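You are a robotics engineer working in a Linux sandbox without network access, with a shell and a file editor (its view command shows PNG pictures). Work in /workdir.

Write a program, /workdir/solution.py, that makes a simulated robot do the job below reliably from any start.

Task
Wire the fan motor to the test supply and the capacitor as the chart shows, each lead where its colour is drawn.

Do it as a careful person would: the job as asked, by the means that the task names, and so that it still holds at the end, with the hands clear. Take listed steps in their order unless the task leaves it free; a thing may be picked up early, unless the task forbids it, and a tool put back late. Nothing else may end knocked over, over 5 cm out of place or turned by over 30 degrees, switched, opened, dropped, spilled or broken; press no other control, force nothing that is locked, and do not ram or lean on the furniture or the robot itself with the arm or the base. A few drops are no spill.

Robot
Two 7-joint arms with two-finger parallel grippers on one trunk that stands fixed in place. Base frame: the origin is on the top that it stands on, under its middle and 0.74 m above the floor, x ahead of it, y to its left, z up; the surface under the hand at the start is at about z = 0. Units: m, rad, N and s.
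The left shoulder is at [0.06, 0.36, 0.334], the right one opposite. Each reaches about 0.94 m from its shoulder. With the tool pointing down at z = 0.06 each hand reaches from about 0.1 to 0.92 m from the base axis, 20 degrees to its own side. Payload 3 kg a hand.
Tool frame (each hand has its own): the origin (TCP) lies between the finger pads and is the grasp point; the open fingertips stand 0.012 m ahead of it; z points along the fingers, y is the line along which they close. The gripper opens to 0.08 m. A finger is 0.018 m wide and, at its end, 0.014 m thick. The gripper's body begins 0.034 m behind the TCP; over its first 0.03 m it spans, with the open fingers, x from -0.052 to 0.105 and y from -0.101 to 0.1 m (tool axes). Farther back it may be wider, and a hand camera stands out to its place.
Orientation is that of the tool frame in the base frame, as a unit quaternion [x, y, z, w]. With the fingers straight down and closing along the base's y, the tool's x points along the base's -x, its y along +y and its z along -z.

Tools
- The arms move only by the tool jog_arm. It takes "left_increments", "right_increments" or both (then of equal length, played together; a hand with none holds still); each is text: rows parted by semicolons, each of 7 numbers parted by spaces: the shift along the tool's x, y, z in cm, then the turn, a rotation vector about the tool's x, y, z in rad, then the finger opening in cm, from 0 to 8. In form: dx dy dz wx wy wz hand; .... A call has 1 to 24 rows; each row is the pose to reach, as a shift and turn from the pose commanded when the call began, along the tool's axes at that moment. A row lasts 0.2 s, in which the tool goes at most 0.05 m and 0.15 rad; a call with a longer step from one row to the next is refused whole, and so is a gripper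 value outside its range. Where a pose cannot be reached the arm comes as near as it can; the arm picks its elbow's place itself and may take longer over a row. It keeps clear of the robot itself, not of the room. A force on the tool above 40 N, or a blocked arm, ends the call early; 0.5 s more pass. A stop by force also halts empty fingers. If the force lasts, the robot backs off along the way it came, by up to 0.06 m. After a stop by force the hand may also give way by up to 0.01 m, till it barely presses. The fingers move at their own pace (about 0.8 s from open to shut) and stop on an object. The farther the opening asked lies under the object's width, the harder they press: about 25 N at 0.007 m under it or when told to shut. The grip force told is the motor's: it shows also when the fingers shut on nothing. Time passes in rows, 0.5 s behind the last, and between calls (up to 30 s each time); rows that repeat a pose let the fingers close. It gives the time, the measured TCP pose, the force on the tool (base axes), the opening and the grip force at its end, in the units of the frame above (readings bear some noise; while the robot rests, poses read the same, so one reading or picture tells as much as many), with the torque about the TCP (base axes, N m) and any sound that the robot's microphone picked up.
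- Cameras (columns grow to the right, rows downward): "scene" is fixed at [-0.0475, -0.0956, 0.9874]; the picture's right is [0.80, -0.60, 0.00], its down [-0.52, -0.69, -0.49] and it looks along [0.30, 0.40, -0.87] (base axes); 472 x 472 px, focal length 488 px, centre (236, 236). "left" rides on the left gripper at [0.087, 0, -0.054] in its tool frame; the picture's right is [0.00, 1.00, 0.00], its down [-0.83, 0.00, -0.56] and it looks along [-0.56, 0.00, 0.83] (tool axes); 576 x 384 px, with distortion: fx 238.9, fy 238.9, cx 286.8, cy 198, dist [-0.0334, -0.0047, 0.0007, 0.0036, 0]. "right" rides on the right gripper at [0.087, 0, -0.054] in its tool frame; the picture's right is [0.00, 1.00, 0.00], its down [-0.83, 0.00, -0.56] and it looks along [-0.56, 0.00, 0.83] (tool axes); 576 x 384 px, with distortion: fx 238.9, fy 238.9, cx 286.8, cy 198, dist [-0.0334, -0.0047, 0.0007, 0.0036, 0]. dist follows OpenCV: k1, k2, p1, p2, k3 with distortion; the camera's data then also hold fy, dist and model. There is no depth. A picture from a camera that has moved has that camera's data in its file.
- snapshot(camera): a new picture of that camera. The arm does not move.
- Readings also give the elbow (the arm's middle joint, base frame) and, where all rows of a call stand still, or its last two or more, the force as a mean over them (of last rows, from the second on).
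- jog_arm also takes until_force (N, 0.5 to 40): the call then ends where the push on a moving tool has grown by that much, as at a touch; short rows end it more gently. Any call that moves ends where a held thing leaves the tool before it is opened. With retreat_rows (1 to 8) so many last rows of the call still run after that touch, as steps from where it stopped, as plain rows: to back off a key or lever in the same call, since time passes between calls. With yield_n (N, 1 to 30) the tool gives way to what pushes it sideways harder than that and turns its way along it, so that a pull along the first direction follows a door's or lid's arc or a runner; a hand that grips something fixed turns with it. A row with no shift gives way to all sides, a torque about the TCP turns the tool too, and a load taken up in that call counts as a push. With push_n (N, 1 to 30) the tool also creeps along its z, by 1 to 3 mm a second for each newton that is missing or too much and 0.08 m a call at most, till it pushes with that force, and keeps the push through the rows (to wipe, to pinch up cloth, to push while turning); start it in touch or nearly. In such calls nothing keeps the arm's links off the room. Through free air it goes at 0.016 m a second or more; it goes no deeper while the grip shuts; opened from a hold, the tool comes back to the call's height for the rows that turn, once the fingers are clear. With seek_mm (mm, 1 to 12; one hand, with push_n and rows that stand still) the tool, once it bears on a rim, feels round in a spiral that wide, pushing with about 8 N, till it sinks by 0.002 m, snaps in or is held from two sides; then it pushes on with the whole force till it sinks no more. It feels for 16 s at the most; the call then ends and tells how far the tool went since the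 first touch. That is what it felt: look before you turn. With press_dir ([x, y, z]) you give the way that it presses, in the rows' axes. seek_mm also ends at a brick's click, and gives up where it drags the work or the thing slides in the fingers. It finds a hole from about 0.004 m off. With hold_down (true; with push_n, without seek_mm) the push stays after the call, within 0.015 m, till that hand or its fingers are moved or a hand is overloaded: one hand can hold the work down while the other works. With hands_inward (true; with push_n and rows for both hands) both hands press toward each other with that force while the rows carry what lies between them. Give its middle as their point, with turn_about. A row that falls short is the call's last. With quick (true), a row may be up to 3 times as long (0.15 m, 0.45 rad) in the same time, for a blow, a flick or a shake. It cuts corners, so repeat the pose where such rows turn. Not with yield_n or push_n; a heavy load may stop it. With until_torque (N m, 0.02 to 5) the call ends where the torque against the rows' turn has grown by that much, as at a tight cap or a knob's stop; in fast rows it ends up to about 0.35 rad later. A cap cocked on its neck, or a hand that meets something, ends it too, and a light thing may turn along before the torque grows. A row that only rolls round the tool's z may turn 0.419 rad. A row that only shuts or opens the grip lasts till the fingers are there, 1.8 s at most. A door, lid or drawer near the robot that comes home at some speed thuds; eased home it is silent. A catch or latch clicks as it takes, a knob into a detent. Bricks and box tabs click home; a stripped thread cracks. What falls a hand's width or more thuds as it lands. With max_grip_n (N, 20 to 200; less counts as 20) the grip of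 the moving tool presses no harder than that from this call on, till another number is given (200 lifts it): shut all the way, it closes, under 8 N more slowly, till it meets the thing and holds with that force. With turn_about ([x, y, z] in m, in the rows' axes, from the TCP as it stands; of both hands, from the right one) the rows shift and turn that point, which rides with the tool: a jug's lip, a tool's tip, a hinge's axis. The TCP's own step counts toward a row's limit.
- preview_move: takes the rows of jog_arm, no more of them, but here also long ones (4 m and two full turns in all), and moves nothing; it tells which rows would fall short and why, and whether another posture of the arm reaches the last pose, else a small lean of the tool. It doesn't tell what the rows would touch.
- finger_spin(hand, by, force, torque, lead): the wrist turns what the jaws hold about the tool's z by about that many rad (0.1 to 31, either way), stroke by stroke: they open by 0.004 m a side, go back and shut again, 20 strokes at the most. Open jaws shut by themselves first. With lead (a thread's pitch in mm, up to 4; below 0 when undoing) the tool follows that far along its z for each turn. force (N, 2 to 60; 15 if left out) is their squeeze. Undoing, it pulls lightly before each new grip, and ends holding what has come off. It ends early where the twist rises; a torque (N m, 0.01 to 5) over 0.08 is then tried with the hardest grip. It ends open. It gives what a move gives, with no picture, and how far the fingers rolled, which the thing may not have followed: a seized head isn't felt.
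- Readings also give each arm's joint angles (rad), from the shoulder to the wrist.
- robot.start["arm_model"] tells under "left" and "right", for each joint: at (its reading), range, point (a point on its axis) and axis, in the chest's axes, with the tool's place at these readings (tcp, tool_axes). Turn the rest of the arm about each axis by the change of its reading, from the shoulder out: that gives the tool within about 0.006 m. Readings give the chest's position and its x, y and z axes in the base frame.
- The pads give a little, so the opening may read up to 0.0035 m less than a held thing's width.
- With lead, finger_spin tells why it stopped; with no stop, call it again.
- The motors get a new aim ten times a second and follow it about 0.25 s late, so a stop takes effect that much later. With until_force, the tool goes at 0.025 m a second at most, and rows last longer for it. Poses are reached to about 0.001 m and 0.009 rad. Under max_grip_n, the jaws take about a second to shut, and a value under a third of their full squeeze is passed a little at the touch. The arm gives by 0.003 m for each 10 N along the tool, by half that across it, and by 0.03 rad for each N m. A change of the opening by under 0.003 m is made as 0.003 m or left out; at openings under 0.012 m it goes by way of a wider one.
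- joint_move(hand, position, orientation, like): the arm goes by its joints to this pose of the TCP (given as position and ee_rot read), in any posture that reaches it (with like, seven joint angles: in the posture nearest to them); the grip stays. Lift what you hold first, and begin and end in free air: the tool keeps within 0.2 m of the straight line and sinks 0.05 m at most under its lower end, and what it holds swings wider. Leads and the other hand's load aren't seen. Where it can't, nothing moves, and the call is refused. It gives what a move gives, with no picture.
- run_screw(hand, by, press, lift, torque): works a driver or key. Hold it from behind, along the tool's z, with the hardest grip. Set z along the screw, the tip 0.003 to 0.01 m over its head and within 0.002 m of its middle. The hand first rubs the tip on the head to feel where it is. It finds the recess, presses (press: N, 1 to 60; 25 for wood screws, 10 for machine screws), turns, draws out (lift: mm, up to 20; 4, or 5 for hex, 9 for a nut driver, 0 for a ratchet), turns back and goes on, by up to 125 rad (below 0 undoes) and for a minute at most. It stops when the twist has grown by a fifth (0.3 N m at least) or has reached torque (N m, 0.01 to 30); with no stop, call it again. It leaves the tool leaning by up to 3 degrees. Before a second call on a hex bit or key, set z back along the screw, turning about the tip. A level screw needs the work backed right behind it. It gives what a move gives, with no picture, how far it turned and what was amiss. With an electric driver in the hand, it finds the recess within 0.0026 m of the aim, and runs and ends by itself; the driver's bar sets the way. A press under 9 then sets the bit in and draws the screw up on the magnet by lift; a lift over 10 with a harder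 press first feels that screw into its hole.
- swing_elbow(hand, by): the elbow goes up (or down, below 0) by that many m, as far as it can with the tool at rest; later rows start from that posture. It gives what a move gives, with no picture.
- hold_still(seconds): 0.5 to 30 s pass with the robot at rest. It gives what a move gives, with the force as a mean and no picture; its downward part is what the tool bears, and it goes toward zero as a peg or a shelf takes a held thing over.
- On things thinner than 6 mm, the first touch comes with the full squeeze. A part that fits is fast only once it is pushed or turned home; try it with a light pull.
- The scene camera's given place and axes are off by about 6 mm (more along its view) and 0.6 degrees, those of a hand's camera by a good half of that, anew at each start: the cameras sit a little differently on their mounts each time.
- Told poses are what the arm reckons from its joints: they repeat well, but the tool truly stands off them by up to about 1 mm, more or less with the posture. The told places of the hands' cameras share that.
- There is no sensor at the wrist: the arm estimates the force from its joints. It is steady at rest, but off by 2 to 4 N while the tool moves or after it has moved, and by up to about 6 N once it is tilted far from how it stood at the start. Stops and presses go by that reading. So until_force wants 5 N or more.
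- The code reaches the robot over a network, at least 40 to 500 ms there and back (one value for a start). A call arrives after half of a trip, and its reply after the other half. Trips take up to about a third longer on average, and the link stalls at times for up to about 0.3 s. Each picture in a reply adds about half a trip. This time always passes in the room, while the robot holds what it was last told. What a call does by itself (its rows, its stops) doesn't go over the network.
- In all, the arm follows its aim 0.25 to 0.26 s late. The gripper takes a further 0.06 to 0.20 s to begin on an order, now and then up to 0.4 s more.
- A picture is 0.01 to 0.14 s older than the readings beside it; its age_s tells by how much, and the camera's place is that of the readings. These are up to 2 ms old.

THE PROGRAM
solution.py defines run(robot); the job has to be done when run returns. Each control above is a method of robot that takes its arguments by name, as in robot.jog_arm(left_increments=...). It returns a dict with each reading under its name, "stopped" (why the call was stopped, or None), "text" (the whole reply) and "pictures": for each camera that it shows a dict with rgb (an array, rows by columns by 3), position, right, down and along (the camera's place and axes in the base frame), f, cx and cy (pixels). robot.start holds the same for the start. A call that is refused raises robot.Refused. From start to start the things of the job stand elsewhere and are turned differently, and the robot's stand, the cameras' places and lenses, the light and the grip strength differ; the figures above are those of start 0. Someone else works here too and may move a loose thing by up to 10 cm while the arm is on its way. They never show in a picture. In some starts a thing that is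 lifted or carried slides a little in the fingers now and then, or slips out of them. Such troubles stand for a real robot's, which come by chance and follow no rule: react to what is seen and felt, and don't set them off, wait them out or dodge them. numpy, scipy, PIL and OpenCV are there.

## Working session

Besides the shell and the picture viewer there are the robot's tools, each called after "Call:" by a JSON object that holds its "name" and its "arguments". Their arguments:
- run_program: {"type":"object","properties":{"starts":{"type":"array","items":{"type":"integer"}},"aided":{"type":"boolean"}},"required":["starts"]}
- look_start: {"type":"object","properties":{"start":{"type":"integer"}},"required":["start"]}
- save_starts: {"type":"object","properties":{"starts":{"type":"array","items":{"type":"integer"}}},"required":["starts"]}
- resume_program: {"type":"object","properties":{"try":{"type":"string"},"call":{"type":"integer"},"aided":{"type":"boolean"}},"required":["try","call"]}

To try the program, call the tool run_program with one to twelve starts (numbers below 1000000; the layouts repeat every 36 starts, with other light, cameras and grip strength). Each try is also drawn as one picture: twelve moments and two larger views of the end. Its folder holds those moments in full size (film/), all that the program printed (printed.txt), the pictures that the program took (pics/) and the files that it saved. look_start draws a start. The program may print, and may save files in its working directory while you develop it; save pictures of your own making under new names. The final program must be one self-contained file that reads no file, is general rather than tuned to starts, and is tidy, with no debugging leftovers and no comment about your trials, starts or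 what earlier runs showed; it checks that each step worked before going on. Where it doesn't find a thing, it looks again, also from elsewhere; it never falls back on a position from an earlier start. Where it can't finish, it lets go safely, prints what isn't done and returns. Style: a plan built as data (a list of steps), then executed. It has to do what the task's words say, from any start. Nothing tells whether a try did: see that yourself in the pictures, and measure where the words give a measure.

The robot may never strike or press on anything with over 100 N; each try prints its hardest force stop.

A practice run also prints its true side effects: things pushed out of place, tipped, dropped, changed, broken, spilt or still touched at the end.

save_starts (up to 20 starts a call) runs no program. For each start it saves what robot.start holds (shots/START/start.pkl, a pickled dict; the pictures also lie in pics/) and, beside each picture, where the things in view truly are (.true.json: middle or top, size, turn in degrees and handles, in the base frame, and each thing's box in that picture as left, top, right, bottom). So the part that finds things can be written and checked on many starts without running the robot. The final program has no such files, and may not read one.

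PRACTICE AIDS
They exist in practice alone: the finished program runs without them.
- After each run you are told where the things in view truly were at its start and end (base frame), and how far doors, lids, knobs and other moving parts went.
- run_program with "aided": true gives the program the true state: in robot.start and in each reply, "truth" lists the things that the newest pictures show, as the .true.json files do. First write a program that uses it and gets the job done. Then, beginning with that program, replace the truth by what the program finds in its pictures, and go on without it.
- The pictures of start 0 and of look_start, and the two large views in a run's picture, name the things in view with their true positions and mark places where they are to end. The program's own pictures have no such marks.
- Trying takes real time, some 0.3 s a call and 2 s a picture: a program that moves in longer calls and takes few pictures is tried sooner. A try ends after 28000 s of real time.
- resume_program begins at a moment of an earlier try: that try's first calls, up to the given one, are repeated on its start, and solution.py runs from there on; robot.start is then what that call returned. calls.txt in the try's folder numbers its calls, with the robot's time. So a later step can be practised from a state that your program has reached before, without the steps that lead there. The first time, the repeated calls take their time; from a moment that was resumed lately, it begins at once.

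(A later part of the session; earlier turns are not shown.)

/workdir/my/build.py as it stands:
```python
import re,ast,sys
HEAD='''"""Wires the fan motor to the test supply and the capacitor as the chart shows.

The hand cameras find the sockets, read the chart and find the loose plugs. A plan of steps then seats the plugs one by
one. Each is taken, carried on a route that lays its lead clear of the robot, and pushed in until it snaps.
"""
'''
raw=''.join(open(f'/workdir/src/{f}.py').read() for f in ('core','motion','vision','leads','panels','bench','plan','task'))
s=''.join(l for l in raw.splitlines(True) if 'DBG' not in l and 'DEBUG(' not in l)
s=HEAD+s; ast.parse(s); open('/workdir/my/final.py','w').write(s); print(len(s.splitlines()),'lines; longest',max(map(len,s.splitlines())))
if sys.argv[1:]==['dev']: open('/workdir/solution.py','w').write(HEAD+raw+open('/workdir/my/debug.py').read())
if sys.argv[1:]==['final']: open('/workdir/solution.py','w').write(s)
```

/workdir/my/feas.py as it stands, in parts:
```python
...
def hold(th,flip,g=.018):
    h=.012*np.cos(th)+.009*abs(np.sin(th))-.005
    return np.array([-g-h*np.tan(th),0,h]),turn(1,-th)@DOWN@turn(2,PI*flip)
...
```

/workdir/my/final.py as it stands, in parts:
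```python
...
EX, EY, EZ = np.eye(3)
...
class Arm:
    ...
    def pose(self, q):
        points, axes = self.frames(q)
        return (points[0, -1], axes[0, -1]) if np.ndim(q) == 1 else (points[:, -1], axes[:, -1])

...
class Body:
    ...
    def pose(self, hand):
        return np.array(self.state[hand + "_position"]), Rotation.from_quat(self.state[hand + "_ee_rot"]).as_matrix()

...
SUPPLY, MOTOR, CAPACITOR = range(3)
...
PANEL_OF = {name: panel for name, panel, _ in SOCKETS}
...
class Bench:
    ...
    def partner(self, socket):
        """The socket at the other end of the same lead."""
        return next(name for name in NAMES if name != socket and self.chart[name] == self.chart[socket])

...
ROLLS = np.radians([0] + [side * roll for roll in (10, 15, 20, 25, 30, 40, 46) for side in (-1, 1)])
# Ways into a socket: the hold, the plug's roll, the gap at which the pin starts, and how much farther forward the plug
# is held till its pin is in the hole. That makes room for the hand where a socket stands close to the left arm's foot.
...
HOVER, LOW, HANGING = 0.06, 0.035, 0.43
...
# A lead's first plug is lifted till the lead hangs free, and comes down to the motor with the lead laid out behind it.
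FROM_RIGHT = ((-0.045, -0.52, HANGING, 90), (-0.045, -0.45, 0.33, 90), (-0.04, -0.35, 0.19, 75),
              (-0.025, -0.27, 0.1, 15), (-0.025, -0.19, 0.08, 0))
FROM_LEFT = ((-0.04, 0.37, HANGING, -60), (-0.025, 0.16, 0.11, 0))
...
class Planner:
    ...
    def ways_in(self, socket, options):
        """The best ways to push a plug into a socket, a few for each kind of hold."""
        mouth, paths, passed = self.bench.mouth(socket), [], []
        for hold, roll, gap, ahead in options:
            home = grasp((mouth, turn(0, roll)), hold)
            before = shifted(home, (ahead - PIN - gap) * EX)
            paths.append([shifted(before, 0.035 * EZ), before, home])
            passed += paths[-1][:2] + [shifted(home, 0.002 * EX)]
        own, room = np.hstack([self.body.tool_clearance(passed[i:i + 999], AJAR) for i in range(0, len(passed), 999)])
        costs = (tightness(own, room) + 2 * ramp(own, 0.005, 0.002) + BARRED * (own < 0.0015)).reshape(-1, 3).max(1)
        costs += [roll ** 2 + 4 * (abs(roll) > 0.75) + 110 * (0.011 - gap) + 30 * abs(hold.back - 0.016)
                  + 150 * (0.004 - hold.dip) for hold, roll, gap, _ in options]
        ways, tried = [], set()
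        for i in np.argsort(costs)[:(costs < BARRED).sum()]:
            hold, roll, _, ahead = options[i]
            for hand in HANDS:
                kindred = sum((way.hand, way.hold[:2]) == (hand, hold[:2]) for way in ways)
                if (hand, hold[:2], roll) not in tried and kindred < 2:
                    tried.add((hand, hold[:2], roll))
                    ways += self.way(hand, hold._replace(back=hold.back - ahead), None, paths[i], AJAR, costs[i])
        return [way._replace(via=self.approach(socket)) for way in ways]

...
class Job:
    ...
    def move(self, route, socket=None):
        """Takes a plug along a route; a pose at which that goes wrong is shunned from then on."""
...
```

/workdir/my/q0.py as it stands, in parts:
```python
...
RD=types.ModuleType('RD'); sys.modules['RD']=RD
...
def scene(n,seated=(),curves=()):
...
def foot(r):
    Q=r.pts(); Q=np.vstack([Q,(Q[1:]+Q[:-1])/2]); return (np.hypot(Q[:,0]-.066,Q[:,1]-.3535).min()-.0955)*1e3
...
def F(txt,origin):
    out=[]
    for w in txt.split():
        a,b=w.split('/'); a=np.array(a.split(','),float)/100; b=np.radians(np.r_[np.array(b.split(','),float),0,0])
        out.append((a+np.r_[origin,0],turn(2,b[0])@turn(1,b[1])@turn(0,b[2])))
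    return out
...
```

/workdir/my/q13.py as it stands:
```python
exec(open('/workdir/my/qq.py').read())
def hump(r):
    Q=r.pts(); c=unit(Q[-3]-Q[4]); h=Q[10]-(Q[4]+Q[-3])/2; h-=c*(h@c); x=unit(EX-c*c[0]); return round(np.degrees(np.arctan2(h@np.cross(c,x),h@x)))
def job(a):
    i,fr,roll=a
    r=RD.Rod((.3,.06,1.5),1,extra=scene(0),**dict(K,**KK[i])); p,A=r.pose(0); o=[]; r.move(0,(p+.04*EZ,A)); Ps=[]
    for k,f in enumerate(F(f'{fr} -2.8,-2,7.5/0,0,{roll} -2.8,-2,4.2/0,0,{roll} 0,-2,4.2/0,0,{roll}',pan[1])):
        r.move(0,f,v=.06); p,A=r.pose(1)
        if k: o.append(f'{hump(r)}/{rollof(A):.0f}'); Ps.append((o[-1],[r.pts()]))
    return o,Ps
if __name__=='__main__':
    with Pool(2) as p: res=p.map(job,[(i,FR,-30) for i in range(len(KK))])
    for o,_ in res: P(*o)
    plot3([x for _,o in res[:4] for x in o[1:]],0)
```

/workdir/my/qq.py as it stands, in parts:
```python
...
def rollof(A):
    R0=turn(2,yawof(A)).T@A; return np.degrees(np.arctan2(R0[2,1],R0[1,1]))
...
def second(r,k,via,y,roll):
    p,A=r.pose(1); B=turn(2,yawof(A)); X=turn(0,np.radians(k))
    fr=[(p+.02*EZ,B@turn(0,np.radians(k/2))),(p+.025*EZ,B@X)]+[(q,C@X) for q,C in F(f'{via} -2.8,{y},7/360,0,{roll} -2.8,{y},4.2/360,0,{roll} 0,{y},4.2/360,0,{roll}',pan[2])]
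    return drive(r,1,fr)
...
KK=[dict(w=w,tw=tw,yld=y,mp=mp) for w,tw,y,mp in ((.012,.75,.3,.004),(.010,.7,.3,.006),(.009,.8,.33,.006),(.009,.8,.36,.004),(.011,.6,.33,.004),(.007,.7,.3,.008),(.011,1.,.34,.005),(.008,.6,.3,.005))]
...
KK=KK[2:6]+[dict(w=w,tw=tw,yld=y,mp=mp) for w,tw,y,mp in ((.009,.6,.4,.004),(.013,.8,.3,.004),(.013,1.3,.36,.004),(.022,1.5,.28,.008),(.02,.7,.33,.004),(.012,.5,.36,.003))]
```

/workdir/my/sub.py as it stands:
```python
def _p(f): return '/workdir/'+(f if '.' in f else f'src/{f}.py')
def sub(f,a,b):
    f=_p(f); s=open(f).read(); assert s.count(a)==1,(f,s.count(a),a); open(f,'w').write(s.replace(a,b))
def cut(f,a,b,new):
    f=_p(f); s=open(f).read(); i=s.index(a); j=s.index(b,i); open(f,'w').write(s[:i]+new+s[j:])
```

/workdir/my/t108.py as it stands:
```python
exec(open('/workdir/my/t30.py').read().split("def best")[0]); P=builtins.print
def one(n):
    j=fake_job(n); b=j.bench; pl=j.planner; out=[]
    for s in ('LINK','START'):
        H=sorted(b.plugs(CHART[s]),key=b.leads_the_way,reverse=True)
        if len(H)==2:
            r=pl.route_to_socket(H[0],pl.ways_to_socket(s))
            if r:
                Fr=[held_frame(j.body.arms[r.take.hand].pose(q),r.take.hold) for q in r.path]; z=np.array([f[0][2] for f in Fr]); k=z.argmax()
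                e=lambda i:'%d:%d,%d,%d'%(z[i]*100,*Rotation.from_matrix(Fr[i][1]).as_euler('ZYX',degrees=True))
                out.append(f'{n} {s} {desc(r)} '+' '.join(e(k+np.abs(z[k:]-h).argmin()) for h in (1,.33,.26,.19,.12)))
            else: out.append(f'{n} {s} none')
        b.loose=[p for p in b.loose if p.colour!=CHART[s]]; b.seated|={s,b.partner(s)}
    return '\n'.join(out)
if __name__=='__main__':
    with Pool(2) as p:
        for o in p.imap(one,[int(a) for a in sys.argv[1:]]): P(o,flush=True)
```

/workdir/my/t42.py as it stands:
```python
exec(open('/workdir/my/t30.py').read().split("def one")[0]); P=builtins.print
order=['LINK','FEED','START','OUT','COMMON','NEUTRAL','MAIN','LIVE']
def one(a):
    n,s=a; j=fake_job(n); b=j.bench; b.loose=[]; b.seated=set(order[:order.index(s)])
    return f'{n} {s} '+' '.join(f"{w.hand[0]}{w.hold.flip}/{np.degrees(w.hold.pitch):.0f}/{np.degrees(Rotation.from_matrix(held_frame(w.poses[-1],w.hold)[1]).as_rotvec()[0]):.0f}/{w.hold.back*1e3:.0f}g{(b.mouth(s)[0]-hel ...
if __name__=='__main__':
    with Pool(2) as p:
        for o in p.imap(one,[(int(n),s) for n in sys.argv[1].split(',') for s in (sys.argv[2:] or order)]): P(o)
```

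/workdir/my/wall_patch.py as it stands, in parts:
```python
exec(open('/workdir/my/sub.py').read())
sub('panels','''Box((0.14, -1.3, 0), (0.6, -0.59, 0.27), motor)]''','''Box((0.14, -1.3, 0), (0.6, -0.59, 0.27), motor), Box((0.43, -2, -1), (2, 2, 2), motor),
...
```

```bash
cd /workdir && export OMP_NUM_THREADS=1 && cat > my/q15.py <<'E'
exec(open('/workdir/my/qq.py').read())
exec('def hump'+open('/workdir/my/q13.py').read().split('def hump')[1].split('def job')[0])
pan=pan+(-.05,.05); KK=[KK[i] for i in (0,1,2,5,6,8)]
TAIL='0,-40,3/15,8 1,-35,9/0,12,-5 0,-27,11/-5,22,-11 5,-20,11/0,12,-9 3.5,-12.5,9.5/15,18,-12 -1.8,-10.4,8.5/25,28,-17 -3.3,-8.5,7.8/28,27,-16 -2.2,-6,7.5/0,0,-20 -2.2,-6,4.2/0,0,-20 0,-6,4.2/0,0,-20'
def job(a):
    i,fr,seed=a; g=np.random.default_rng(seed)
    r=RD.Rod((g.uniform(.15,.4),g.uniform(.08,.15),g.uniform(1,2.1)),1,extra=scene(27,(.245,.47)),**dict(K,**KK[i])); p,A=r.pose(0); r.move(0,(p+.04*EZ,A))
    r.move(0,*F(f'-4.5,-52,43/90 -6.5,-64,43/85 {fr}',pan[1]),v=.06); m=round(rollof(r.pose(1)[1]))
    r.move(0,*F(TAIL,pan[1]),v=.06); p,A=r.pose(1)
    r2=second(r,0,'-6,-7,6/315',-2,40)
    return f'{m}>{round(rollof(A))}({p[0]*100:.0f},{p[1]*100:.0f})f{foot(r2):.0f}'
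if __name__=='__main__':
    with Pool(2) as p:
        for a in sys.argv[1:]: P(a,'|',*p.map(job,[(i,a,i) for i in range(len(KK))]),flush=True)
E
time python my/q15.py "-6,-58,33/85 -3.5,-49,18/70 0,-44,3/30" "-6,-58,33/95 -3.5,-49,18/110 0,-44,3/30" "-6,-58,33/95 -3.5,-49,18/110 -1,-45,7/75 0,-44,3/30" "-6,-58,33/95 -3.5,-49,18/110 0,-44,3/70"
python - <<'E'
exec(open('my/sub.py').read())
sub('plan','''FROM_RIGHT = ((-0.045, -0.52, HANGING, 90), (-0.045, -0.45, 0.33, 90), (-0.04, -0.35, 0.19, 75),
              (-0.025, -0.27, 0.1, 15), (-0.025, -0.19, 0.08, 0))''','''# It turns toward the panel late, for the lead rolls over if it is turned while its bend still hangs in the air.
FROM_RIGHT = ((-0.045, -0.52, HANGING, 90), (-0.045, -0.45, 0.33, 100), (-0.04, -0.35, 0.19, 115),
              (-0.025, -0.27, 0.1, 55), (-0.025, -0.19, 0.08, 0))''')
E
time python my/t108.py 0 3 12 15 22 23
```

```text
-6,-58,33/85 -3.5,-49,18/70 0,-44,3/30 | 180>0(12,16)f18 -90>75(14,15)f1 -90>90(14,15)f17 -180>0(10,17)f18 -180>0(11,17)f17 -180>0(10,17)f15
-6,-58,33/95 -3.5,-49,18/110 0,-44,3/30 | 0>90(13,15)f17 0>0(12,16)f16 -7>0(13,17)f17 0>76(13,15)f20 0>0(12,16)f16 -82>0(14,16)f16
-6,-58,33/95 -3.5,-49,18/110 -1,-45,7/75 0,-44,3/30 | 0>90(13,15)f16 0>0(12,16)f17 -67>0(13,16)f17 0>76(13,15)f19 0>0(12,16)f16 -89>0(14,15)f16
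-6,-58,33/95 -3.5,-49,18/110 0,-44,3/70 | -81>0(14,15)f17 -87>0(12,16)f17 -90>0(12,16)f16 -90>0(14,15)f18 -44>0(12,16)f16 -180>0(12,16)f15
0 LINK l1/20/-20:14 41:91,7,-1 32:100,0,0 26:106,-1,0 19:109,-2,0 11:83,-7,-15
0 START none
3 START l1/0/-10s:12 41:89,8,-1 33:99,0,0 25:108,-2,-1 19:115,-4,-7 11:9,2,-6
12 LINK l1/35/-30s:17 41:91,9,-1 32:100,1,0 26:105,0,0 19:110,-1,0 11:80,-2,-9
12 START l1/0/-10:10 41:90,7,-1 33:99,0,0 25:108,-2,-1 19:115,-5,-7 11:9,2,-6
15 LINK l1/20/-20:12 41:90,7,-1 32:99,0,0 25:107,-1,0 19:110,-2,0 11:84,-6,-15
15 START l1/0/-10s:13 41:91,7,-1 32:100,0,0 26:106,-2,0 19:113,-7,-4 11:96,-2,-21
22 START l1/0/-10:10 41:89,6,0 33:99,0,0 25:108,-2,-1 19:115,-4,-7 11:9,2,-6
23 LINK l1/20/-20:13 41:89,8,-1 32:99,0,0 25:107,-1,0 19:110,-2,0 11:84,-5,-15
23 START none
real	1m2.733s
user	2m1.146s
sys	0m0.196s

real	2m45.668s
user	4m47.248s
sys	0m17.894s
```

```bash
cd /workdir && export OMP_NUM_THREADS=1 && python my/t42.py 27 OUT 2>&1 | cut -c1-900; python my/t42.py 2 LINK FEED OUT 2>&1 | cut -c1-900; python my/t106.py | grep " b " | cut -c1-140 | tail -24
python - <<'E'
exec(open('my/sub.py').read())
sub('plan','''        costs += [roll ** 2 + 4 * (abs(roll) > 0.75) + 110 * (0.011 - gap) + 30 * abs(hold.back - 0.016)''',
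'''        costs += [roll ** 2 + 4 * (not EASY_ROLLS[0] < roll < EASY_ROLLS[1]) + 110 * (0.011 - gap)''')
sub('plan','''                  + 150 * (0.004 - hold.dip) for hold, roll, gap, _ in options]''',
'''                  + 30 * abs(hold.back - 0.016) + 150 * (0.004 - hold.dip) for hold, roll, gap, _ in options]''')
sub('plan','''# Ways into a socket:''','''EASY_ROLLS = np.radians([-22, 43])  # plugs seated with more roll twist their lead up off the bench
# Ways into a socket:''')
E
grep -h "^GO" runs/05[456]*/log.txt runs/06[15]*/log.txt | grep socket | awk '{split($3,a,"/"); if (a[3]<-22) print substr($2,1,4),$3}' | sort | uniq -c | sort -rn | head -12
```

```text
27 OUT r1/6/40/20g4n0r6o5:3.7 r1/11/40/16g4n0r7o5:3.8 r1/0/40/24g4n0r5o6:4.0 l1/11/40/16g4n0r7o5:7.3 l1/0/40/24g4n0r5o6:7.7 l1/6/40/20g4n0r6o5:7.8 r1/11/46/12g11n0r3o8:7.9 r1/6/46/20g11n0r5o6:8.5 r1/20/46/12g4n0r2o7:9.4 l1/0/46/24g11n0r5o7:9.7 r1/0/46/24g11n0r5o7:9.7 l1/11/46/12g11n0r3o8:9.7 l1/6/46/20g11n0r5o6:9.8 l1/20/46/12g4n0r2o7:10.2
2 LINK l1/20/-30/24g4n0r4o5:4.8 l1/20/-25/20g4n0r4o5:5.1 r1/0/30/22g4n0r3o4:6.4 l1/0/30/22g4n0r3o4:7.7 r1/0/25/24g4n0r4o3:9.1
2 FEED l0/10/10/24g11n0r11o39:0.9 l0/18/10/20g11n0r13o30:1.6 r0/25/25/20g11n0r14o43:1.7 r0/31/25/16g11n0r12o38:1.8 r1/35/20/16g11n0r10o24:1.8 l0/5/15/24g11n0r6o49:1.9 r0/5/-10/24g11n0r8o26:2.0 r0/18/25/24g11n0r10o46:2.0 l0/10/0/24g11n0r12o26:2.1 r0/31/20/16g11n0r12o30:2.2 r1/35/15/16g11n0r10o17:2.2 r0/10/0/24g11n0r12o26:2.2 r0/0/-10/24g11n0r5o35:2.5 r0/5/-15/22g11n0r6o25:2.6
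2 OUT l0/10/0/22g11n0r8o53:0.9 l0/10/10/22g11n0r10o67:1.1 l0/18/0/16g11n0r8o47:1.2 r1/11/20/22g11n0r10o77:1.5 r1/20/20/20g11n0r13o71:1.5 l0/5/10/24g11n0r8o69:1.5 r1/11/25/22g11n0r13o83:1.6 l1/11/25/22g11n0r13o83:1.7 r1/6/20/24g11n0r9o80:1.7 r1/20/25/20g11n0r14o77:1.7 l0/25/0/16g11n0r8o39:1.7 l1/6/25/24g11n0r10o85:1.7 r1/6/25/24g11n0r10o85:1.7 r1/35/15/16g11n0r12o50:1.9
063_209 b l1/10/-12/2 => [0.193, 0.379, 0.016] None
063_226 b l1/4/-12/11 (.104,.169,-104)r-5 r1/0/40/24 => [0.152, 0.363, 0.074] 90.0
/063_99 b l1/6/-12/8 (.104,.172,-98)r0 r1/-15 (.147,.159,-101)r-2 r1/0/40/22 => [0.179, 0.366, 0.024] -90.0
064_243 b l1/0/-15/24 => [-0.524, -1.086, -0.733] None
064_245 b l1/8/-12/5 (.097,.159,-119)r1 r1/0/40/24 => [0.176, 0.361, 0.023] -90.0
064_262 b l1/8/-12/5 (.094,.173,-103)r2 r1/-15 (.095,.175,-101)r0 l0/-40 (.192,.142,-77)r-1 r1/0/40/24 => [0.178, 0.365, 0.021] -90.0
064_279 b l1/8/-12/5 (.087,.160,-123)r0 r1/0/40/24 => [0.178, 0.361, 0.023] -90.0
064_281 b l0/-40 => [0.141, 0.304, 0.017] None
064_298 b l1/8/-12/5 (.103,.150,-117)r1 r1/0/40/24 => [0.18, 0.359, 0.022] -90.0
064_315 b l1/8/-12/5 (.103,.159,-117)r0 r1/0/40/24 => [0.183, 0.362, 0.021] -90.0
064_317 b l1/8/-12/5 (.096,.162,-120)r0 r1/0/40/24 => [0.185, 0.362, 0.02] -90.0
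064_334 b l1/8/-12/5 (.095,.157,-121)r1 r1/0/40/24 => [0.178, 0.361, 0.022] -90.0
065_226 b l1/8/-12/5 (.107,.151,-116)r0 r1/0/40/24 => [0.18, 0.36, 0.022] -90.0
065_243 b l1/8/-12/5 (.110,.146,-109)r2 r1/0/40/24 => [0.179, 0.361, 0.021] -90.0
065_245 b l1/8/-12/5 (.113,.152,-116)r1 r1/0/40/24 => [0.18, 0.361, 0.023] -90.0
065_262 b l1/8/-12/5 => [0.173, 0.353, 0.015] None
065_279 b l1/4/-12/11 (.104,.152,-114)r1 r1/0/40/24 => [0.179, 0.36, 0.021] -90.0
065_281 b l1/8/-12/5 (.092,.154,-110)r-15 r1/0/40/24 => [0.163, 0.357, 0.074] 90.0
065_298 b l1/8/-12/5 (.109,.149,-115)r1 r1/0/40/24 => [0.18, 0.36, 0.023] -90.0
065_315 b l1/8/-12/5 (.096,.167,-126)r1 r1/0/40/24 => [0.182, 0.362, 0.021] -89.0
065_317 b l1/8/-12/5 (.100,.148,-106)r-6 r1/0/40/24 => [0.16, 0.357, 0.076] 90.0
065_334 b l1/8/-12/5 (.106,.168,-120)r1 r1/0/40/24 => [0.185, 0.362, 0.02] -90.0
065_351 b l1/8/-12/5 (.101,.154,-112)r2 r1/0/40/24 => [0.181, 0.36, 0.021] -90.0
065_353 b l1/8/-12/5 (.090,.182,-105)r2 r1/-15 (.126,.135,-98)r-1 r1/0/40/24 => [0.182, 0.364, 0.02] -90.0
     15 yell l1/35/-30/12
      3 blac l1/35/-25/16
      1 yell l1/20/-30/22
```

```bash
cd /workdir && export OMP_NUM_THREADS=1 && python - <<'E'
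exec(open('my/sub.py').read())
sub('plan','''        costs += [roll ** 2 + 4 * (not EASY_ROLLS[0] < roll < EASY_ROLLS[1]) + 110 * (0.011 - gap)
                  + 30 * abs(hold.back - 0.016) + 150 * (0.004 - hold.dip) for hold, roll, gap, _ in options]''',
'''        costs += [roll ** 2 + 4 * (abs(roll) > 0.75) + 110 * (0.011 - gap) + 30 * abs(hold.back - 0.016)
                  + 150 * (0.004 - hold.dip) for hold, roll, gap, _ in options]
        if PANEL_OF[self.bench.partner(socket)] == CAPACITOR:
            costs += [25 * max(LIFTING_ROLL - roll, 0) for _, roll, _, _ in options]''')
sub('plan','''EASY_ROLLS = np.radians([-22, 43])  # plugs seated with more roll twist their lead up off the bench''',
'''LIFTING_ROLL = np.radians(-21)  # a plug that sits in the motor rolled farther twists its lead up toward the arm's foot''')
E
sed "s/for s in ('LINK','START')/for s in ('LINK',)/" my/t108.py > my/t109.py; time python my/t109.py 12 20 22 31 33 5 28 2 11 25 7 8
```

```text
12 LINK l1/20/-20s:19 41:91,9,-2 32:100,1,0 26:105,0,0 19:110,-3,0 12:84,-8,-9


31 LINK l1/20/-20s:17 41:91,9,-2 32:100,1,0 26:105,0,0 19:110,-3,0 12:83,-8,-8


28 LINK l1/20/-20:15 41:92,9,-1 33:99,1,0 25:107,-1,0 18:108,-2,0 11:84,-5,-15

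11 LINK r1/0/30:16 41:91,-2,0 32:100,0,0 25:106,1,0 19:107,1,-1 11:65,0,0

7 LINK l1/20/-20s:14 41:89,7,-1 33:98,1,0 26:106,-1,0 19:109,-2,0 11:83,-7,-15
8 LINK l1/20/-20:12 41:93,8,0 33:98,1,0 26:106,0,0 19:110,-2,0 12:88,-3,-16
real	2m20.367s
user	4m8.647s
sys	0m16.253s
```

```bash
cd /workdir && python my/build.py final && python -m py_compile solution.py && cp -r src bak/src_072 && cp solution.py bak/solution_072_final.py && diff bak/solution_071_final.py solution.py
```

```text
1927 lines; longest 120
1253a1254
> LIFTING_ROLL = np.radians(-21)  # a plug that sits in the motor rolled farther twists its lead up toward the arm's foot
1263,1264c1264,1266
< FROM_RIGHT = ((-0.045, -0.52, HANGING, 90), (-0.045, -0.45, 0.33, 90), (-0.04, -0.35, 0.19, 75),
<               (-0.025, -0.27, 0.1, 15), (-0.025, -0.19, 0.08, 0))
---
> # It turns toward the panel late, for the lead rolls over if it is turned while its bend still hangs in the air.
> FROM_RIGHT = ((-0.045, -0.52, HANGING, 90), (-0.045, -0.45, 0.33, 100), (-0.04, -0.35, 0.19, 115),
>               (-0.025, -0.27, 0.1, 55), (-0.025, -0.19, 0.08, 0))
1376a1379,1380
>         if PANEL_OF[self.bench.partner(socket)] == CAPACITOR:
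>             costs += [25 * max(LIFTING_ROLL - roll, 0) for _, roll, _, _ in options]
```

Call:
{"name": "run_program", "arguments": {"starts": [396,397,398,405,407,409,416,417,418,421,425,426]}}

```text
start 396: the program ran to its end; ended at 1238 s after 396 calls; force stops 0; side effects: none; picture: runs/072_start396/film.png
truly, at the start (base frame, m): black patch lead middle [0.058, 0.791, 0.003]; black plug middle [0.081, 0.679, 0.007], turned -155.0 degrees; black plug middle [0.128, 0.701, 0.007], turned -155.0 degrees; red patch lead middle [0.27, 0.871, 0.003]; red plug middle [0.258, 0.757, 0.007], turned -173.0 degrees; red plug middle [0.309, 0.764, 0.007], turned -173.0 degrees; yellow patch lead middle [0.097, -0.016, 0.003]; yellow plug middle [0.165, 0.076, 0.007], turned -23.0 degrees; blue patch lead middle [0.25, 0.132, 0.003]; blue plug middle [0.177, 0.214, 0.007], turned 37.0 degrees; blue plug middle [0.219, 0.245, 0.007], turned 37.0 degrees
truly, at the end (base frame, m): black patch lead middle [0.141, 0.584, 0.019]; black plug middle [0.248, 0.55, 0.042], turned -90.0 degrees; black plug middle [0.248, 0.625, 0.042], turned -90.0 degrees; red patch lead middle [0.145, 0.584, 0.022]; red plug middle [0.248, 0.51, 0.042], turned -90.0 degrees; red plug middle [0.248, 0.665, 0.042], turned -90.0 degrees; yellow patch lead middle [0.222, 0.357, 0.022]; yellow plug middle [0.248, 0.245, 0.042], turned -90.0 degrees; yellow plug middle [0.248, 0.47, 0.042], turned -90.0 degrees; blue patch lead middle [0.208, 0.327, 0.025]; blue plug middle [0.248, 0.205, 0.042], turned -90.0 degrees; blue plug middle [0.248, 0.43, 0.042], turned -90.0 degrees
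All four leads are plugged in as the chart shows.

start 397: the program ran to its end; ended at 1406 s after 419 calls; force stops 0; side effects: none; picture: runs/072_start397/film.png
truly, at the start (base frame, m): black patch lead middle [0.101, 0.829, 0.003]; black plug middle [0.025, 0.738, 0.007], turned 157.0 degrees; black plug middle [0.116, 0.707, 0.007], turned 173.0 degrees; red patch lead middle [0.125, 0.795, 0.004]; red plug middle [0.183, 0.69, 0.007], turned -141.0 degrees; red plug middle [0.217, 0.737, 0.007], turned -139.0 degrees; yellow patch lead middle [0.171, 0.14, 0.003]; yellow plug middle [0.087, 0.217, 0.007], turned 34.0 degrees; yellow plug middle [0.13, 0.246, 0.007], turned 34.0 degrees; blue patch lead middle [0.378, -0.01, 0.003]; blue plug middle [0.298, 0.071, 0.007], turned 31.0 degrees; blue plug middle [0.342, 0.098, 0.007], turned 31.0 degrees
truly, at the end (base frame, m): black patch lead middle [0.142, 0.585, 0.021]; black plug middle [0.248, 0.625, 0.042], turned 90.0 degrees; black plug middle [0.248, 0.55, 0.042], turned 90.0 degrees; red patch lead middle [0.192, 0.606, 0.041]; red plug middle [0.248, 0.51, 0.042], turned 90.0 degrees; red plug middle [0.248, 0.665, 0.042], turned 90.0 degrees; yellow patch lead middle [0.223, 0.356, 0.029]; yellow plug middle [0.248, 0.245, 0.042], turned -90.0 degrees; yellow plug middle [0.248, 0.47, 0.042], turned -90.0 degrees; blue patch lead middle [0.211, 0.321, 0.019]; blue plug middle [0.248, 0.205, 0.042], turned -90.0 degrees; blue plug middle [0.248, 0.43, 0.042], turned -90.0 degrees
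the left arm was stopped: stopped (left hand): the arm was blocked (arm near the robot's body); the commanded pose is now the measured one
All four leads are plugged in as the chart shows.

start 398: the program ran to its end; ended at 976 s after 329 calls; force stops 0; side effects: none; picture: runs/072_start398/film.png
truly, at the start (base frame, m): black patch lead middle [0.085, 0.726, 0.003]; black plug middle [0.12, 0.618, 0.007], turned -149.0 degrees; black plug middle [0.164, 0.644, 0.007], turned -149.0 degrees; red patch lead middle [0.333, 0.803, 0.003]; red plug middle [0.345, 0.69, 0.007], turned -160.0 degrees; red plug middle [0.394, 0.707, 0.007], turned -160.0 degrees; yellow patch lead middle [0.115, -0.057, 0.003]; yellow plug middle [0.095, 0.055, 0.007], turned -3.0 degrees; yellow plug middle [0.147, 0.053, 0.007], turned -3.0 degrees; blue patch lead middle [0.201, -0.024, 0.003]; blue plug middle [0.192, 0.09, 0.007], turned -9.0 degrees; blue plug middle [0.244, 0.082, 0.007], turned -9.0 degrees
truly, at the end (base frame, m): black patch lead middle [0.142, 0.532, 0.019]; black plug middle [0.248, 0.5, 0.042], turned -90.0 degrees; black plug middle [0.248, 0.575, 0.042], turned -90.0 degrees; red patch lead middle [0.145, 0.535, 0.023]; red plug middle [0.248, 0.46, 0.042], turned -90.0 degrees; red plug middle [0.248, 0.615, 0.042], turned -90.0 degrees; yellow patch lead middle [0.205, 0.306, 0.016]; yellow plug middle [0.248, 0.195, 0.042], turned -90.0 degrees; yellow plug middle [0.248, 0.42, 0.042], turned -90.0 degrees; blue patch lead middle [0.199, 0.268, 0.015]; blue plug middle [0.248, 0.155, 0.042], turned -90.0 degrees; blue plug middle [0.248, 0.38, 0.042], turned -90.0 degrees
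All four leads are plugged in as the chart shows.

start 405: the program ran to its end; ended at 670 s after 187 calls; force stops 6, the hardest at 116 N; side effects: rt yellow lead is still touched; picture: runs/072_start405/film.png
truly, at the start (base frame, m): black patch lead middle [0.247, 0.79, 0.003]; black plug middle [0.236, 0.677, 0.007], turned 162.0 degrees; red patch lead middle [0.36, 0.88, 0.003]; red plug middle [0.331, 0.77, 0.007], turned 179.0 degrees; red plug middle [0.383, 0.769, 0.007], turned 179.0 degrees; yellow patch lead middle [0.193, -0.01, 0.003]; yellow plug middle [0.218, 0.101, 0.007], turned 1.0 degrees; blue patch lead middle [0.165, 0.116, 0.003]
truly, at the end (base frame, m): black patch lead middle [0.247, 0.79, 0.003]; black plug middle [0.187, 0.693, 0.007], turned 162.0 degrees; black plug middle [0.236, 0.677, 0.007], turned 162.0 degrees; red patch lead middle [0.36, 0.88, 0.003]; red plug middle [0.331, 0.77, 0.007], turned 179.0 degrees; red plug middle [0.383, 0.769, 0.007], turned 179.0 degrees; yellow patch lead middle [0.225, 0.303, 0.069]; yellow plug middle [0.23, 0.201, 0.058], turned -36.0 degrees; blue patch lead middle [0.447, -0.01, 0.023]; blue plug middle [0.476, 0.105, 0.009], turned 142.0 degrees
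the fingers do not hold the yellow lead
the left hand was held up on its way
the left hand was held up on its way
the left hand was held up on its way
the left hand was held up on its way
the left hand was held up on its way
no loose yellow plug was found
the left hand was held up on its way
the arm keeps running into something
Not wired: LIVE, NEUTRAL, COMMON, MAIN, START, FEED, OUT

start 407: the program ran to its end; ended at 1085 s after 313 calls; force stops 0; side effects: none; picture: runs/072_start407/film.png
truly, at the start (base frame, m): black patch lead middle [0.243, 0.85, 0.003]; black plug middle [0.161, 0.771, 0.007], turned 147.0 degrees; black plug middle [0.204, 0.743, 0.007], turned 147.0 degrees; red patch lead middle [0.392, 0.786, 0.003]; red plug middle [0.393, 0.672, 0.007], turned -166.0 degrees; red plug middle [0.443, 0.684, 0.007], turned -166.0 degrees; yellow patch lead middle [0.107, 0.019, 0.003]; yellow plug middle [0.053, 0.119, 0.007], turned 15.0 degrees; yellow plug middle [0.103, 0.133, 0.007], turned 16.0 degrees; blue patch lead middle [0.295, -0.067, 0.003]; blue plug middle [0.292, 0.047, 0.007], turned -12.0 degrees; blue plug middle [0.343, 0.037, 0.007], turned -12.0 degrees
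truly, at the end (base frame, m): black patch lead middle [0.141, 0.532, 0.019]; black plug middle [0.247, 0.5, 0.042], turned -90.0 degrees; black plug middle [0.248, 0.575, 0.042], turned -90.0 degrees; red patch lead middle [0.144, 0.536, 0.023]; red plug middle [0.248, 0.46, 0.042], turned -90.0 degrees; red plug middle [0.248, 0.615, 0.042], turned -90.0 degrees; yellow patch lead middle [0.208, 0.306, 0.016]; yellow plug middle [0.248, 0.195, 0.042], turned -90.0 degrees; yellow plug middle [0.248, 0.42, 0.042], turned -90.0 degrees; blue patch lead middle [0.203, 0.265, 0.016]; blue plug middle [0.248, 0.155, 0.042], turned -90.0 degrees; blue plug middle [0.248, 0.38, 0.042], turned -90.0 degrees
All four leads are plugged in as the chart shows.

start 409: the program ran to its end; ended at 1162 s after 385 calls; force stops 0; side effects: none; picture: runs/072_start409/film.png
truly, at the start (base frame, m): black patch lead middle [0.085, 0.79, 0.003]; black plug middle [0.11, 0.679, 0.007], turned -154.0 degrees; black plug middle [0.156, 0.701, 0.007], turned -154.0 degrees; red patch lead middle [0.47, 0.767, 0.003]; red plug middle [0.406, 0.673, 0.007], turned 160.0 degrees; red plug middle [0.454, 0.654, 0.007], turned 159.0 degrees; yellow patch lead middle [0.211, 0.138, 0.003]; yellow plug middle [0.171, 0.245, 0.007], turned 34.0 degrees; blue patch lead middle [0.338, -0.029, 0.003]; blue plug middle [0.298, 0.078, 0.007], turned 8.0 degrees; blue plug middle [0.349, 0.085, 0.007], turned 8.0 degrees
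truly, at the end (base frame, m): black patch lead middle [0.141, 0.583, 0.019]; black plug middle [0.248, 0.55, 0.042], turned -90.0 degrees; black plug middle [0.248, 0.625, 0.042], turned -90.0 degrees; red patch lead middle [0.145, 0.584, 0.023]; red plug middle [0.248, 0.51, 0.042], turned -90.0 degrees; red plug middle [0.248, 0.665, 0.042], turned -90.0 degrees; yellow patch lead middle [0.223, 0.356, 0.029]; yellow plug middle [0.247, 0.245, 0.042], turned -90.0 degrees; yellow plug middle [0.247, 0.47, 0.042], turned -90.0 degrees; blue patch lead middle [0.217, 0.317, 0.02]; blue plug middle [0.248, 0.205, 0.042], turned -90.0 degrees; blue plug middle [0.248, 0.43, 0.042], turned -90.0 degrees
All four leads are plugged in as the chart shows.

start 416: the program ran to its end; ended at 1193 s after 348 calls; force stops 0; side effects: none; picture: runs/072_start416/film.png
truly, at the start (base frame, m): black patch lead middle [0.137, 0.809, 0.003]; black plug middle [0.152, 0.696, 0.007], turned -159.0 degrees; black plug middle [0.201, 0.715, 0.007], turned -159.0 degrees; red patch lead middle [0.433, 0.878, 0.003]; red plug middle [0.348, 0.801, 0.007], turned 145.0 degrees; red plug middle [0.391, 0.772, 0.007], turned 145.0 degrees; yellow patch lead middle [0.182, 0.122, 0.003]; yellow plug middle [0.165, 0.234, 0.007], turned 22.0 degrees; blue patch lead middle [0.385, -0.015, 0.003]; blue plug middle [0.35, 0.093, 0.007], turned 5.0 degrees; blue plug middle [0.402, 0.097, 0.007], turned 5.0 degrees
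truly, at the end (base frame, m): black patch lead middle [0.142, 0.583, 0.019]; black plug middle [0.248, 0.55, 0.042], turned -90.0 degrees; black plug middle [0.248, 0.625, 0.042], turned -90.0 degrees; red patch lead middle [0.145, 0.585, 0.023]; red plug middle [0.248, 0.51, 0.042], turned -90.0 degrees; red plug middle [0.248, 0.665, 0.042], turned -90.0 degrees; yellow patch lead middle [0.224, 0.357, 0.025]; yellow plug middle [0.248, 0.245, 0.042], turned -90.0 degrees; yellow plug middle [0.248, 0.47, 0.042], turned -90.0 degrees; blue patch lead middle [0.218, 0.317, 0.02]; blue plug middle [0.248, 0.205, 0.042], turned -91.0 degrees; blue plug middle [0.248, 0.43, 0.042], turned -90.0 degrees
All four leads are plugged in as the chart shows.

start 417: the program ran to its end; ended at 1224 s after 385 calls; force stops 0; side effects: none; picture: runs/072_start417/film.png
truly, at the start (base frame, m): black patch lead middle [0.102, 0.857, 0.003]; black plug middle [0.106, 0.743, 0.007], turned -165.0 degrees; black plug middle [0.156, 0.757, 0.007], turned -165.0 degrees; red patch lead middle [0.252, 0.852, 0.003]; red plug middle [0.218, 0.743, 0.007], turned 176.0 degrees; red plug middle [0.27, 0.739, 0.007], turned 176.0 degrees; yellow patch lead middle [0.157, 0.087, 0.003]; yellow plug middle [0.081, 0.171, 0.007], turned 29.0 degrees; yellow plug middle [0.126, 0.196, 0.007], turned 29.0 degrees; blue patch lead middle [0.387, -0.018, 0.003]; blue plug middle [0.367, 0.094, 0.007], turned -3.0 degrees; blue plug middle [0.419, 0.091, 0.007], turned -3.0 degrees
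truly, at the end (base frame, m): black patch lead middle [0.142, 0.584, 0.019]; black plug middle [0.248, 0.55, 0.042], turned -90.0 degrees; black plug middle [0.248, 0.625, 0.042], turned -90.0 degrees; red patch lead middle [0.145, 0.584, 0.022]; red plug middle [0.248, 0.51, 0.042], turned -90.0 degrees; red plug middle [0.248, 0.665, 0.042], turned -90.0 degrees; yellow patch lead middle [0.223, 0.356, 0.024]; yellow plug middle [0.248, 0.245, 0.042], turned -90.0 degrees; yellow plug middle [0.248, 0.47, 0.042], turned -90.0 degrees; blue patch lead middle [0.217, 0.317, 0.02]; blue plug middle [0.248, 0.205, 0.042], turned -90.0 degrees; blue plug middle [0.248, 0.43, 0.042], turned -90.0 degrees
All four leads are plugged in as the chart shows.

start 418: the program ran to its end; ended at 1111 s after 343 calls; force stops 0; side effects: none; picture: runs/072_start418/film.png
truly, at the start (base frame, m): black patch lead middle [0.026, 0.807, 0.003]; black plug middle [0.058, 0.698, 0.007], turned -150.0 degrees; black plug middle [0.103, 0.724, 0.007], turned -150.0 degrees; red patch lead middle [0.208, 0.847, 0.003]; red plug middle [0.178, 0.737, 0.007], turned 178.0 degrees; red plug middle [0.23, 0.736, 0.007], turned 178.0 degrees; yellow patch lead middle [0.184, 0.046, 0.003]; yellow plug middle [0.113, 0.135, 0.007], turned 25.0 degrees; yellow plug middle [0.16, 0.158, 0.007], turned 25.0 degrees; blue patch lead middle [0.425, 0.005, 0.003]; blue plug middle [0.406, 0.117, 0.007], turned -4.0 degrees; blue plug middle [0.458, 0.114, 0.007], turned -4.0 degrees
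truly, at the end (base frame, m): black patch lead middle [0.141, 0.584, 0.019]; black plug middle [0.248, 0.55, 0.042], turned -90.0 degrees; black plug middle [0.248, 0.625, 0.042], turned -90.0 degrees; red patch lead middle [0.145, 0.584, 0.022]; red plug middle [0.248, 0.51, 0.042], turned -90.0 degrees; red plug middle [0.248, 0.665, 0.042], turned -89.0 degrees; yellow patch lead middle [0.222, 0.357, 0.024]; yellow plug middle [0.247, 0.245, 0.042], turned -90.0 degrees; yellow plug middle [0.248, 0.47, 0.042], turned -90.0 degrees; blue patch lead middle [0.217, 0.317, 0.02]; blue plug middle [0.248, 0.205, 0.042], turned -90.0 degrees; blue plug middle [0.248, 0.43, 0.042], turned -90.0 degrees
All four leads are plugged in as the chart shows.

start 421: the program ran to its end; ended at 940 s after 307 calls; force stops 0; side effects: none; picture: runs/072_start421/film.png
truly, at the start (base frame, m): black patch lead middle [0.189, 0.694, 0.003]; black plug middle [0.156, 0.586, 0.007], turned 176.0 degrees; black plug middle [0.208, 0.582, 0.007], turned 176.0 degrees; red patch lead middle [0.342, 0.816, 0.003]; red plug middle [0.309, 0.707, 0.007], turned 176.0 degrees; red plug middle [0.361, 0.704, 0.007], turned 176.0 degrees; yellow patch lead middle [0.247, -0.04, 0.003]; yellow plug middle [0.172, 0.047, 0.007], turned 27.0 degrees; yellow plug middle [0.22, 0.07, 0.007], turned 27.0 degrees; blue patch lead middle [0.338, -0.076, 0.004]; blue plug middle [0.331, 0.026, 0.007], turned -16.0 degrees; blue plug middle [0.388, 0.037, 0.007], turned -14.0 degrees
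truly, at the end (base frame, m): black patch lead middle [0.142, 0.532, 0.019]; black plug middle [0.248, 0.5, 0.042], turned -90.0 degrees; black plug middle [0.248, 0.575, 0.042], turned -90.0 degrees; red patch lead middle [0.145, 0.535, 0.023]; red plug middle [0.248, 0.46, 0.042], turned -90.0 degrees; red plug middle [0.248, 0.615, 0.042], turned -90.0 degrees; yellow patch lead middle [0.207, 0.305, 0.016]; yellow plug middle [0.248, 0.195, 0.042], turned -90.0 degrees; yellow plug middle [0.248, 0.42, 0.042], turned -90.0 degrees; blue patch lead middle [0.201, 0.266, 0.016]; blue plug middle [0.248, 0.155, 0.042], turned -90.0 degrees; blue plug middle [0.248, 0.38, 0.042], turned -90.0 degrees
All four leads are plugged in as the chart shows.

start 425: the program ran to its end; ended at 1253 s after 458 calls; force stops 1, the hardest at 47 N; side effects: none; picture: runs/072_start425/film.png
truly, at the start (base frame, m): black patch lead middle [0.08, 0.871, 0.003]; black plug middle [0.067, 0.758, 0.007], turned -174.0 degrees; black plug middle [0.118, 0.764, 0.007], turned -174.0 degrees; red patch lead middle [0.206, 0.931, 0.003]; red plug middle [0.191, 0.818, 0.007], turned -174.0 degrees; red plug middle [0.243, 0.823, 0.007], turned -174.0 degrees; yellow patch lead middle [0.004, 0.125, 0.003]; blue patch lead middle [0.24, 0.055, 0.003]; blue plug middle [0.206, 0.164, 0.007], turned 4.0 degrees; blue plug middle [0.258, 0.168, 0.007], turned 4.0 degrees
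truly, at the end (base frame, m): black patch lead middle [0.091, 0.637, 0.019]; black plug middle [0.198, 0.6, 0.042], turned -90.0 degrees; black plug middle [0.198, 0.675, 0.042], turned -90.0 degrees; red patch lead middle [0.095, 0.634, 0.022]; red plug middle [0.198, 0.56, 0.042], turned -90.0 degrees; red plug middle [0.198, 0.715, 0.042], turned -90.0 degrees; yellow patch lead middle [0.181, 0.396, 0.017]; yellow plug middle [0.196, 0.295, 0.042], turned -90.0 degrees; yellow plug middle [0.198, 0.52, 0.042], turned -90.0 degrees; blue patch lead middle [0.155, 0.334, 0.034]; blue plug middle [0.064, 0.185, 0.007], turned 131.0 degrees; blue plug middle [0.198, 0.48, 0.042], turned -90.0 degrees
there is no way to take the blue lead to OUT
there is no way to take the blue lead to OUT
there is no way to take the blue lead to OUT
there is no way to take the blue lead to OUT
there is no way to take the blue lead to OUT
there is no way to take the blue lead to OUT
Not wired: OUT

start 426: the program ran to its end; ended at 1174 s after 375 calls; force stops 0; side effects: none; picture: runs/072_start426/film.png
truly, at the start (base frame, m): black patch lead middle [0.12, 0.757, 0.003]; black plug middle [0.137, 0.644, 0.007], turned -158.0 degrees; black plug middle [0.186, 0.664, 0.007], turned -158.0 degrees; red patch lead middle [0.23, 0.876, 0.003]; red plug middle [0.271, 0.77, 0.007], turned -146.0 degrees; red plug middle [0.314, 0.799, 0.007], turned -146.0 degrees; yellow patch lead middle [0.254, -0.013, 0.004]; yellow plug middle [0.176, 0.072, 0.007], turned 27.0 degrees; yellow plug middle [0.222, 0.093, 0.007], turned 28.0 degrees; blue patch lead middle [0.339, -0.002, 0.004]; blue plug middle [0.313, 0.108, 0.007], turned 2.0 degrees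; blue plug middle [0.363, 0.108, 0.007], turned 4.0 degrees
truly, at the end (base frame, m): black patch lead middle [0.141, 0.584, 0.019]; black plug middle [0.248, 0.55, 0.042], turned -90.0 degrees; black plug middle [0.248, 0.625, 0.042], turned -90.0 degrees; red patch lead middle [0.145, 0.584, 0.022]; red plug middle [0.248, 0.51, 0.042], turned -90.0 degrees; red plug middle [0.248, 0.665, 0.042], turned -90.0 degrees; yellow patch lead middle [0.225, 0.357, 0.019]; yellow plug middle [0.248, 0.245, 0.042], turned -90.0 degrees; yellow plug middle [0.248, 0.47, 0.042], turned -90.0 degrees; blue patch lead middle [0.212, 0.315, 0.023]; blue plug middle [0.248, 0.43, 0.042], turned 90.0 degrees; blue plug middle [0.248, 0.205, 0.042], turned 90.0 degrees
All four leads are plugged in as the chart shows.
```

```bash
cd /workdir
ls runs/072_start405/pics | grep png | tr '\n' ' '; echo; awk '{printf "%s:%s%s ", $1,$2,substr($4,1,3)}' runs/072_start405/calls.txt | cut -c500-
```

```text
000_left.png 000_right.png 000_scene.png 004_right.png 007_left.png 012_left.png 023_left.png 031_left.png 037_left.png 041_left.png 052_right.png 087_right.png 093_left.png 098_left.png 106_left.png 111_left.png 150_left.png 160_left.png 166_left.png 174_left.png 181_left.png 192_left.png 200_left.png 
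6joi 47:148.6jog 48:149.9joi 49:152.9jog 50:154.2joi 51:155.8jog 52:157.4jog 53:158.8joi 54:160.4jog 55:161.6joi 56:163.6jog 57:164.8joi 58:167.0jog 59:168.2joi 60:170.4jog 61:171.6joi 62:172.7jog 63:174.3jog 64:175.7jog 65:178.8jog 66:179.0sna 67:186.1joi 68:188.9joi 69:192.5joi 70:194.8joi 71:195.1sna 72:216.1joi 73:217.9joi 74:219.4jog 75:219.7sna 76:223.0jog 77:224.7jog 78:230.4jog 79:231.8jog 80:234.9jog 81:240.3joi 82:240.6sna 83:275.8joi 84:277.1joi 85:278.5jog 86:278.8sna 87:282.1jog 88:283.9jog 89:289.7jog 90:297.4jog 91:303.3jog 92:304.7joi 93:311.6jog 94:319.9jog 95:326.3jog 96:329.7jog 97:330.8joi 98:333.2jog 99:334.8jog 100:338.2jog 101:349.2jog 102:356.6jog 103:357.7joi 104:359.1jog 105:361.1jog 106:367.3jog 107:369.6jog 108:371.6jog 109:372.6jog 110:374.5jog 111:376.8jog 112:379.5jog 113:391.2joi 114:393.9joi 115:396.8joi 116:399.9joi 117:402.9joi 118:405.5joi 119:405.9sna 120:416.4joi 121:419.3joi 122:422.3joi 123:425.4joi 124:427.9joi 125:429.8joi 126:431.2joi 127:432.5joi 128:432.8sna 129:438.9joi 130:441.6joi 131:443.3joi 132:445.2joi 133:445.5sna 134:454.3joi 135:456.3joi 136:458.4joi 137:460.8joi 138:464.0joi 139:467.4joi 140:467.6sna 141:499.0joi 142:502.2joi 143:505.4joi 144:507.0joi 145:508.3jog 146:508.5sna 147:511.6jog 148:513.4jog 149:514.8jog 150:516.7jog 151:526.5jog 152:527.7jog 153:529.2jog 154:530.6jog 155:533.7jog 156:533.9sna 157:565.5joi 158:568.6joi 159:571.7joi 160:574.8joi 161:576.1joi 162:577.2jog 163:577.5sna 164:580.5jog 165:582.2jog 166:583.4jog 167:585.4jog 168:586.7joi 169:592.4jog 170:599.3jog 171:600.5joi 172:608.1jog 173:609.1joi 174:614.4jog 175:615.9jog 176:617.2joi 177:620.0jog 178:622.4jog 179:625.0jog 180:627.0jog 181:637.7jog 182:641.2jog 183:647.1jog 184:652.6jog 185:662.3jog 186:666.0jog 187:669.5jog 
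```

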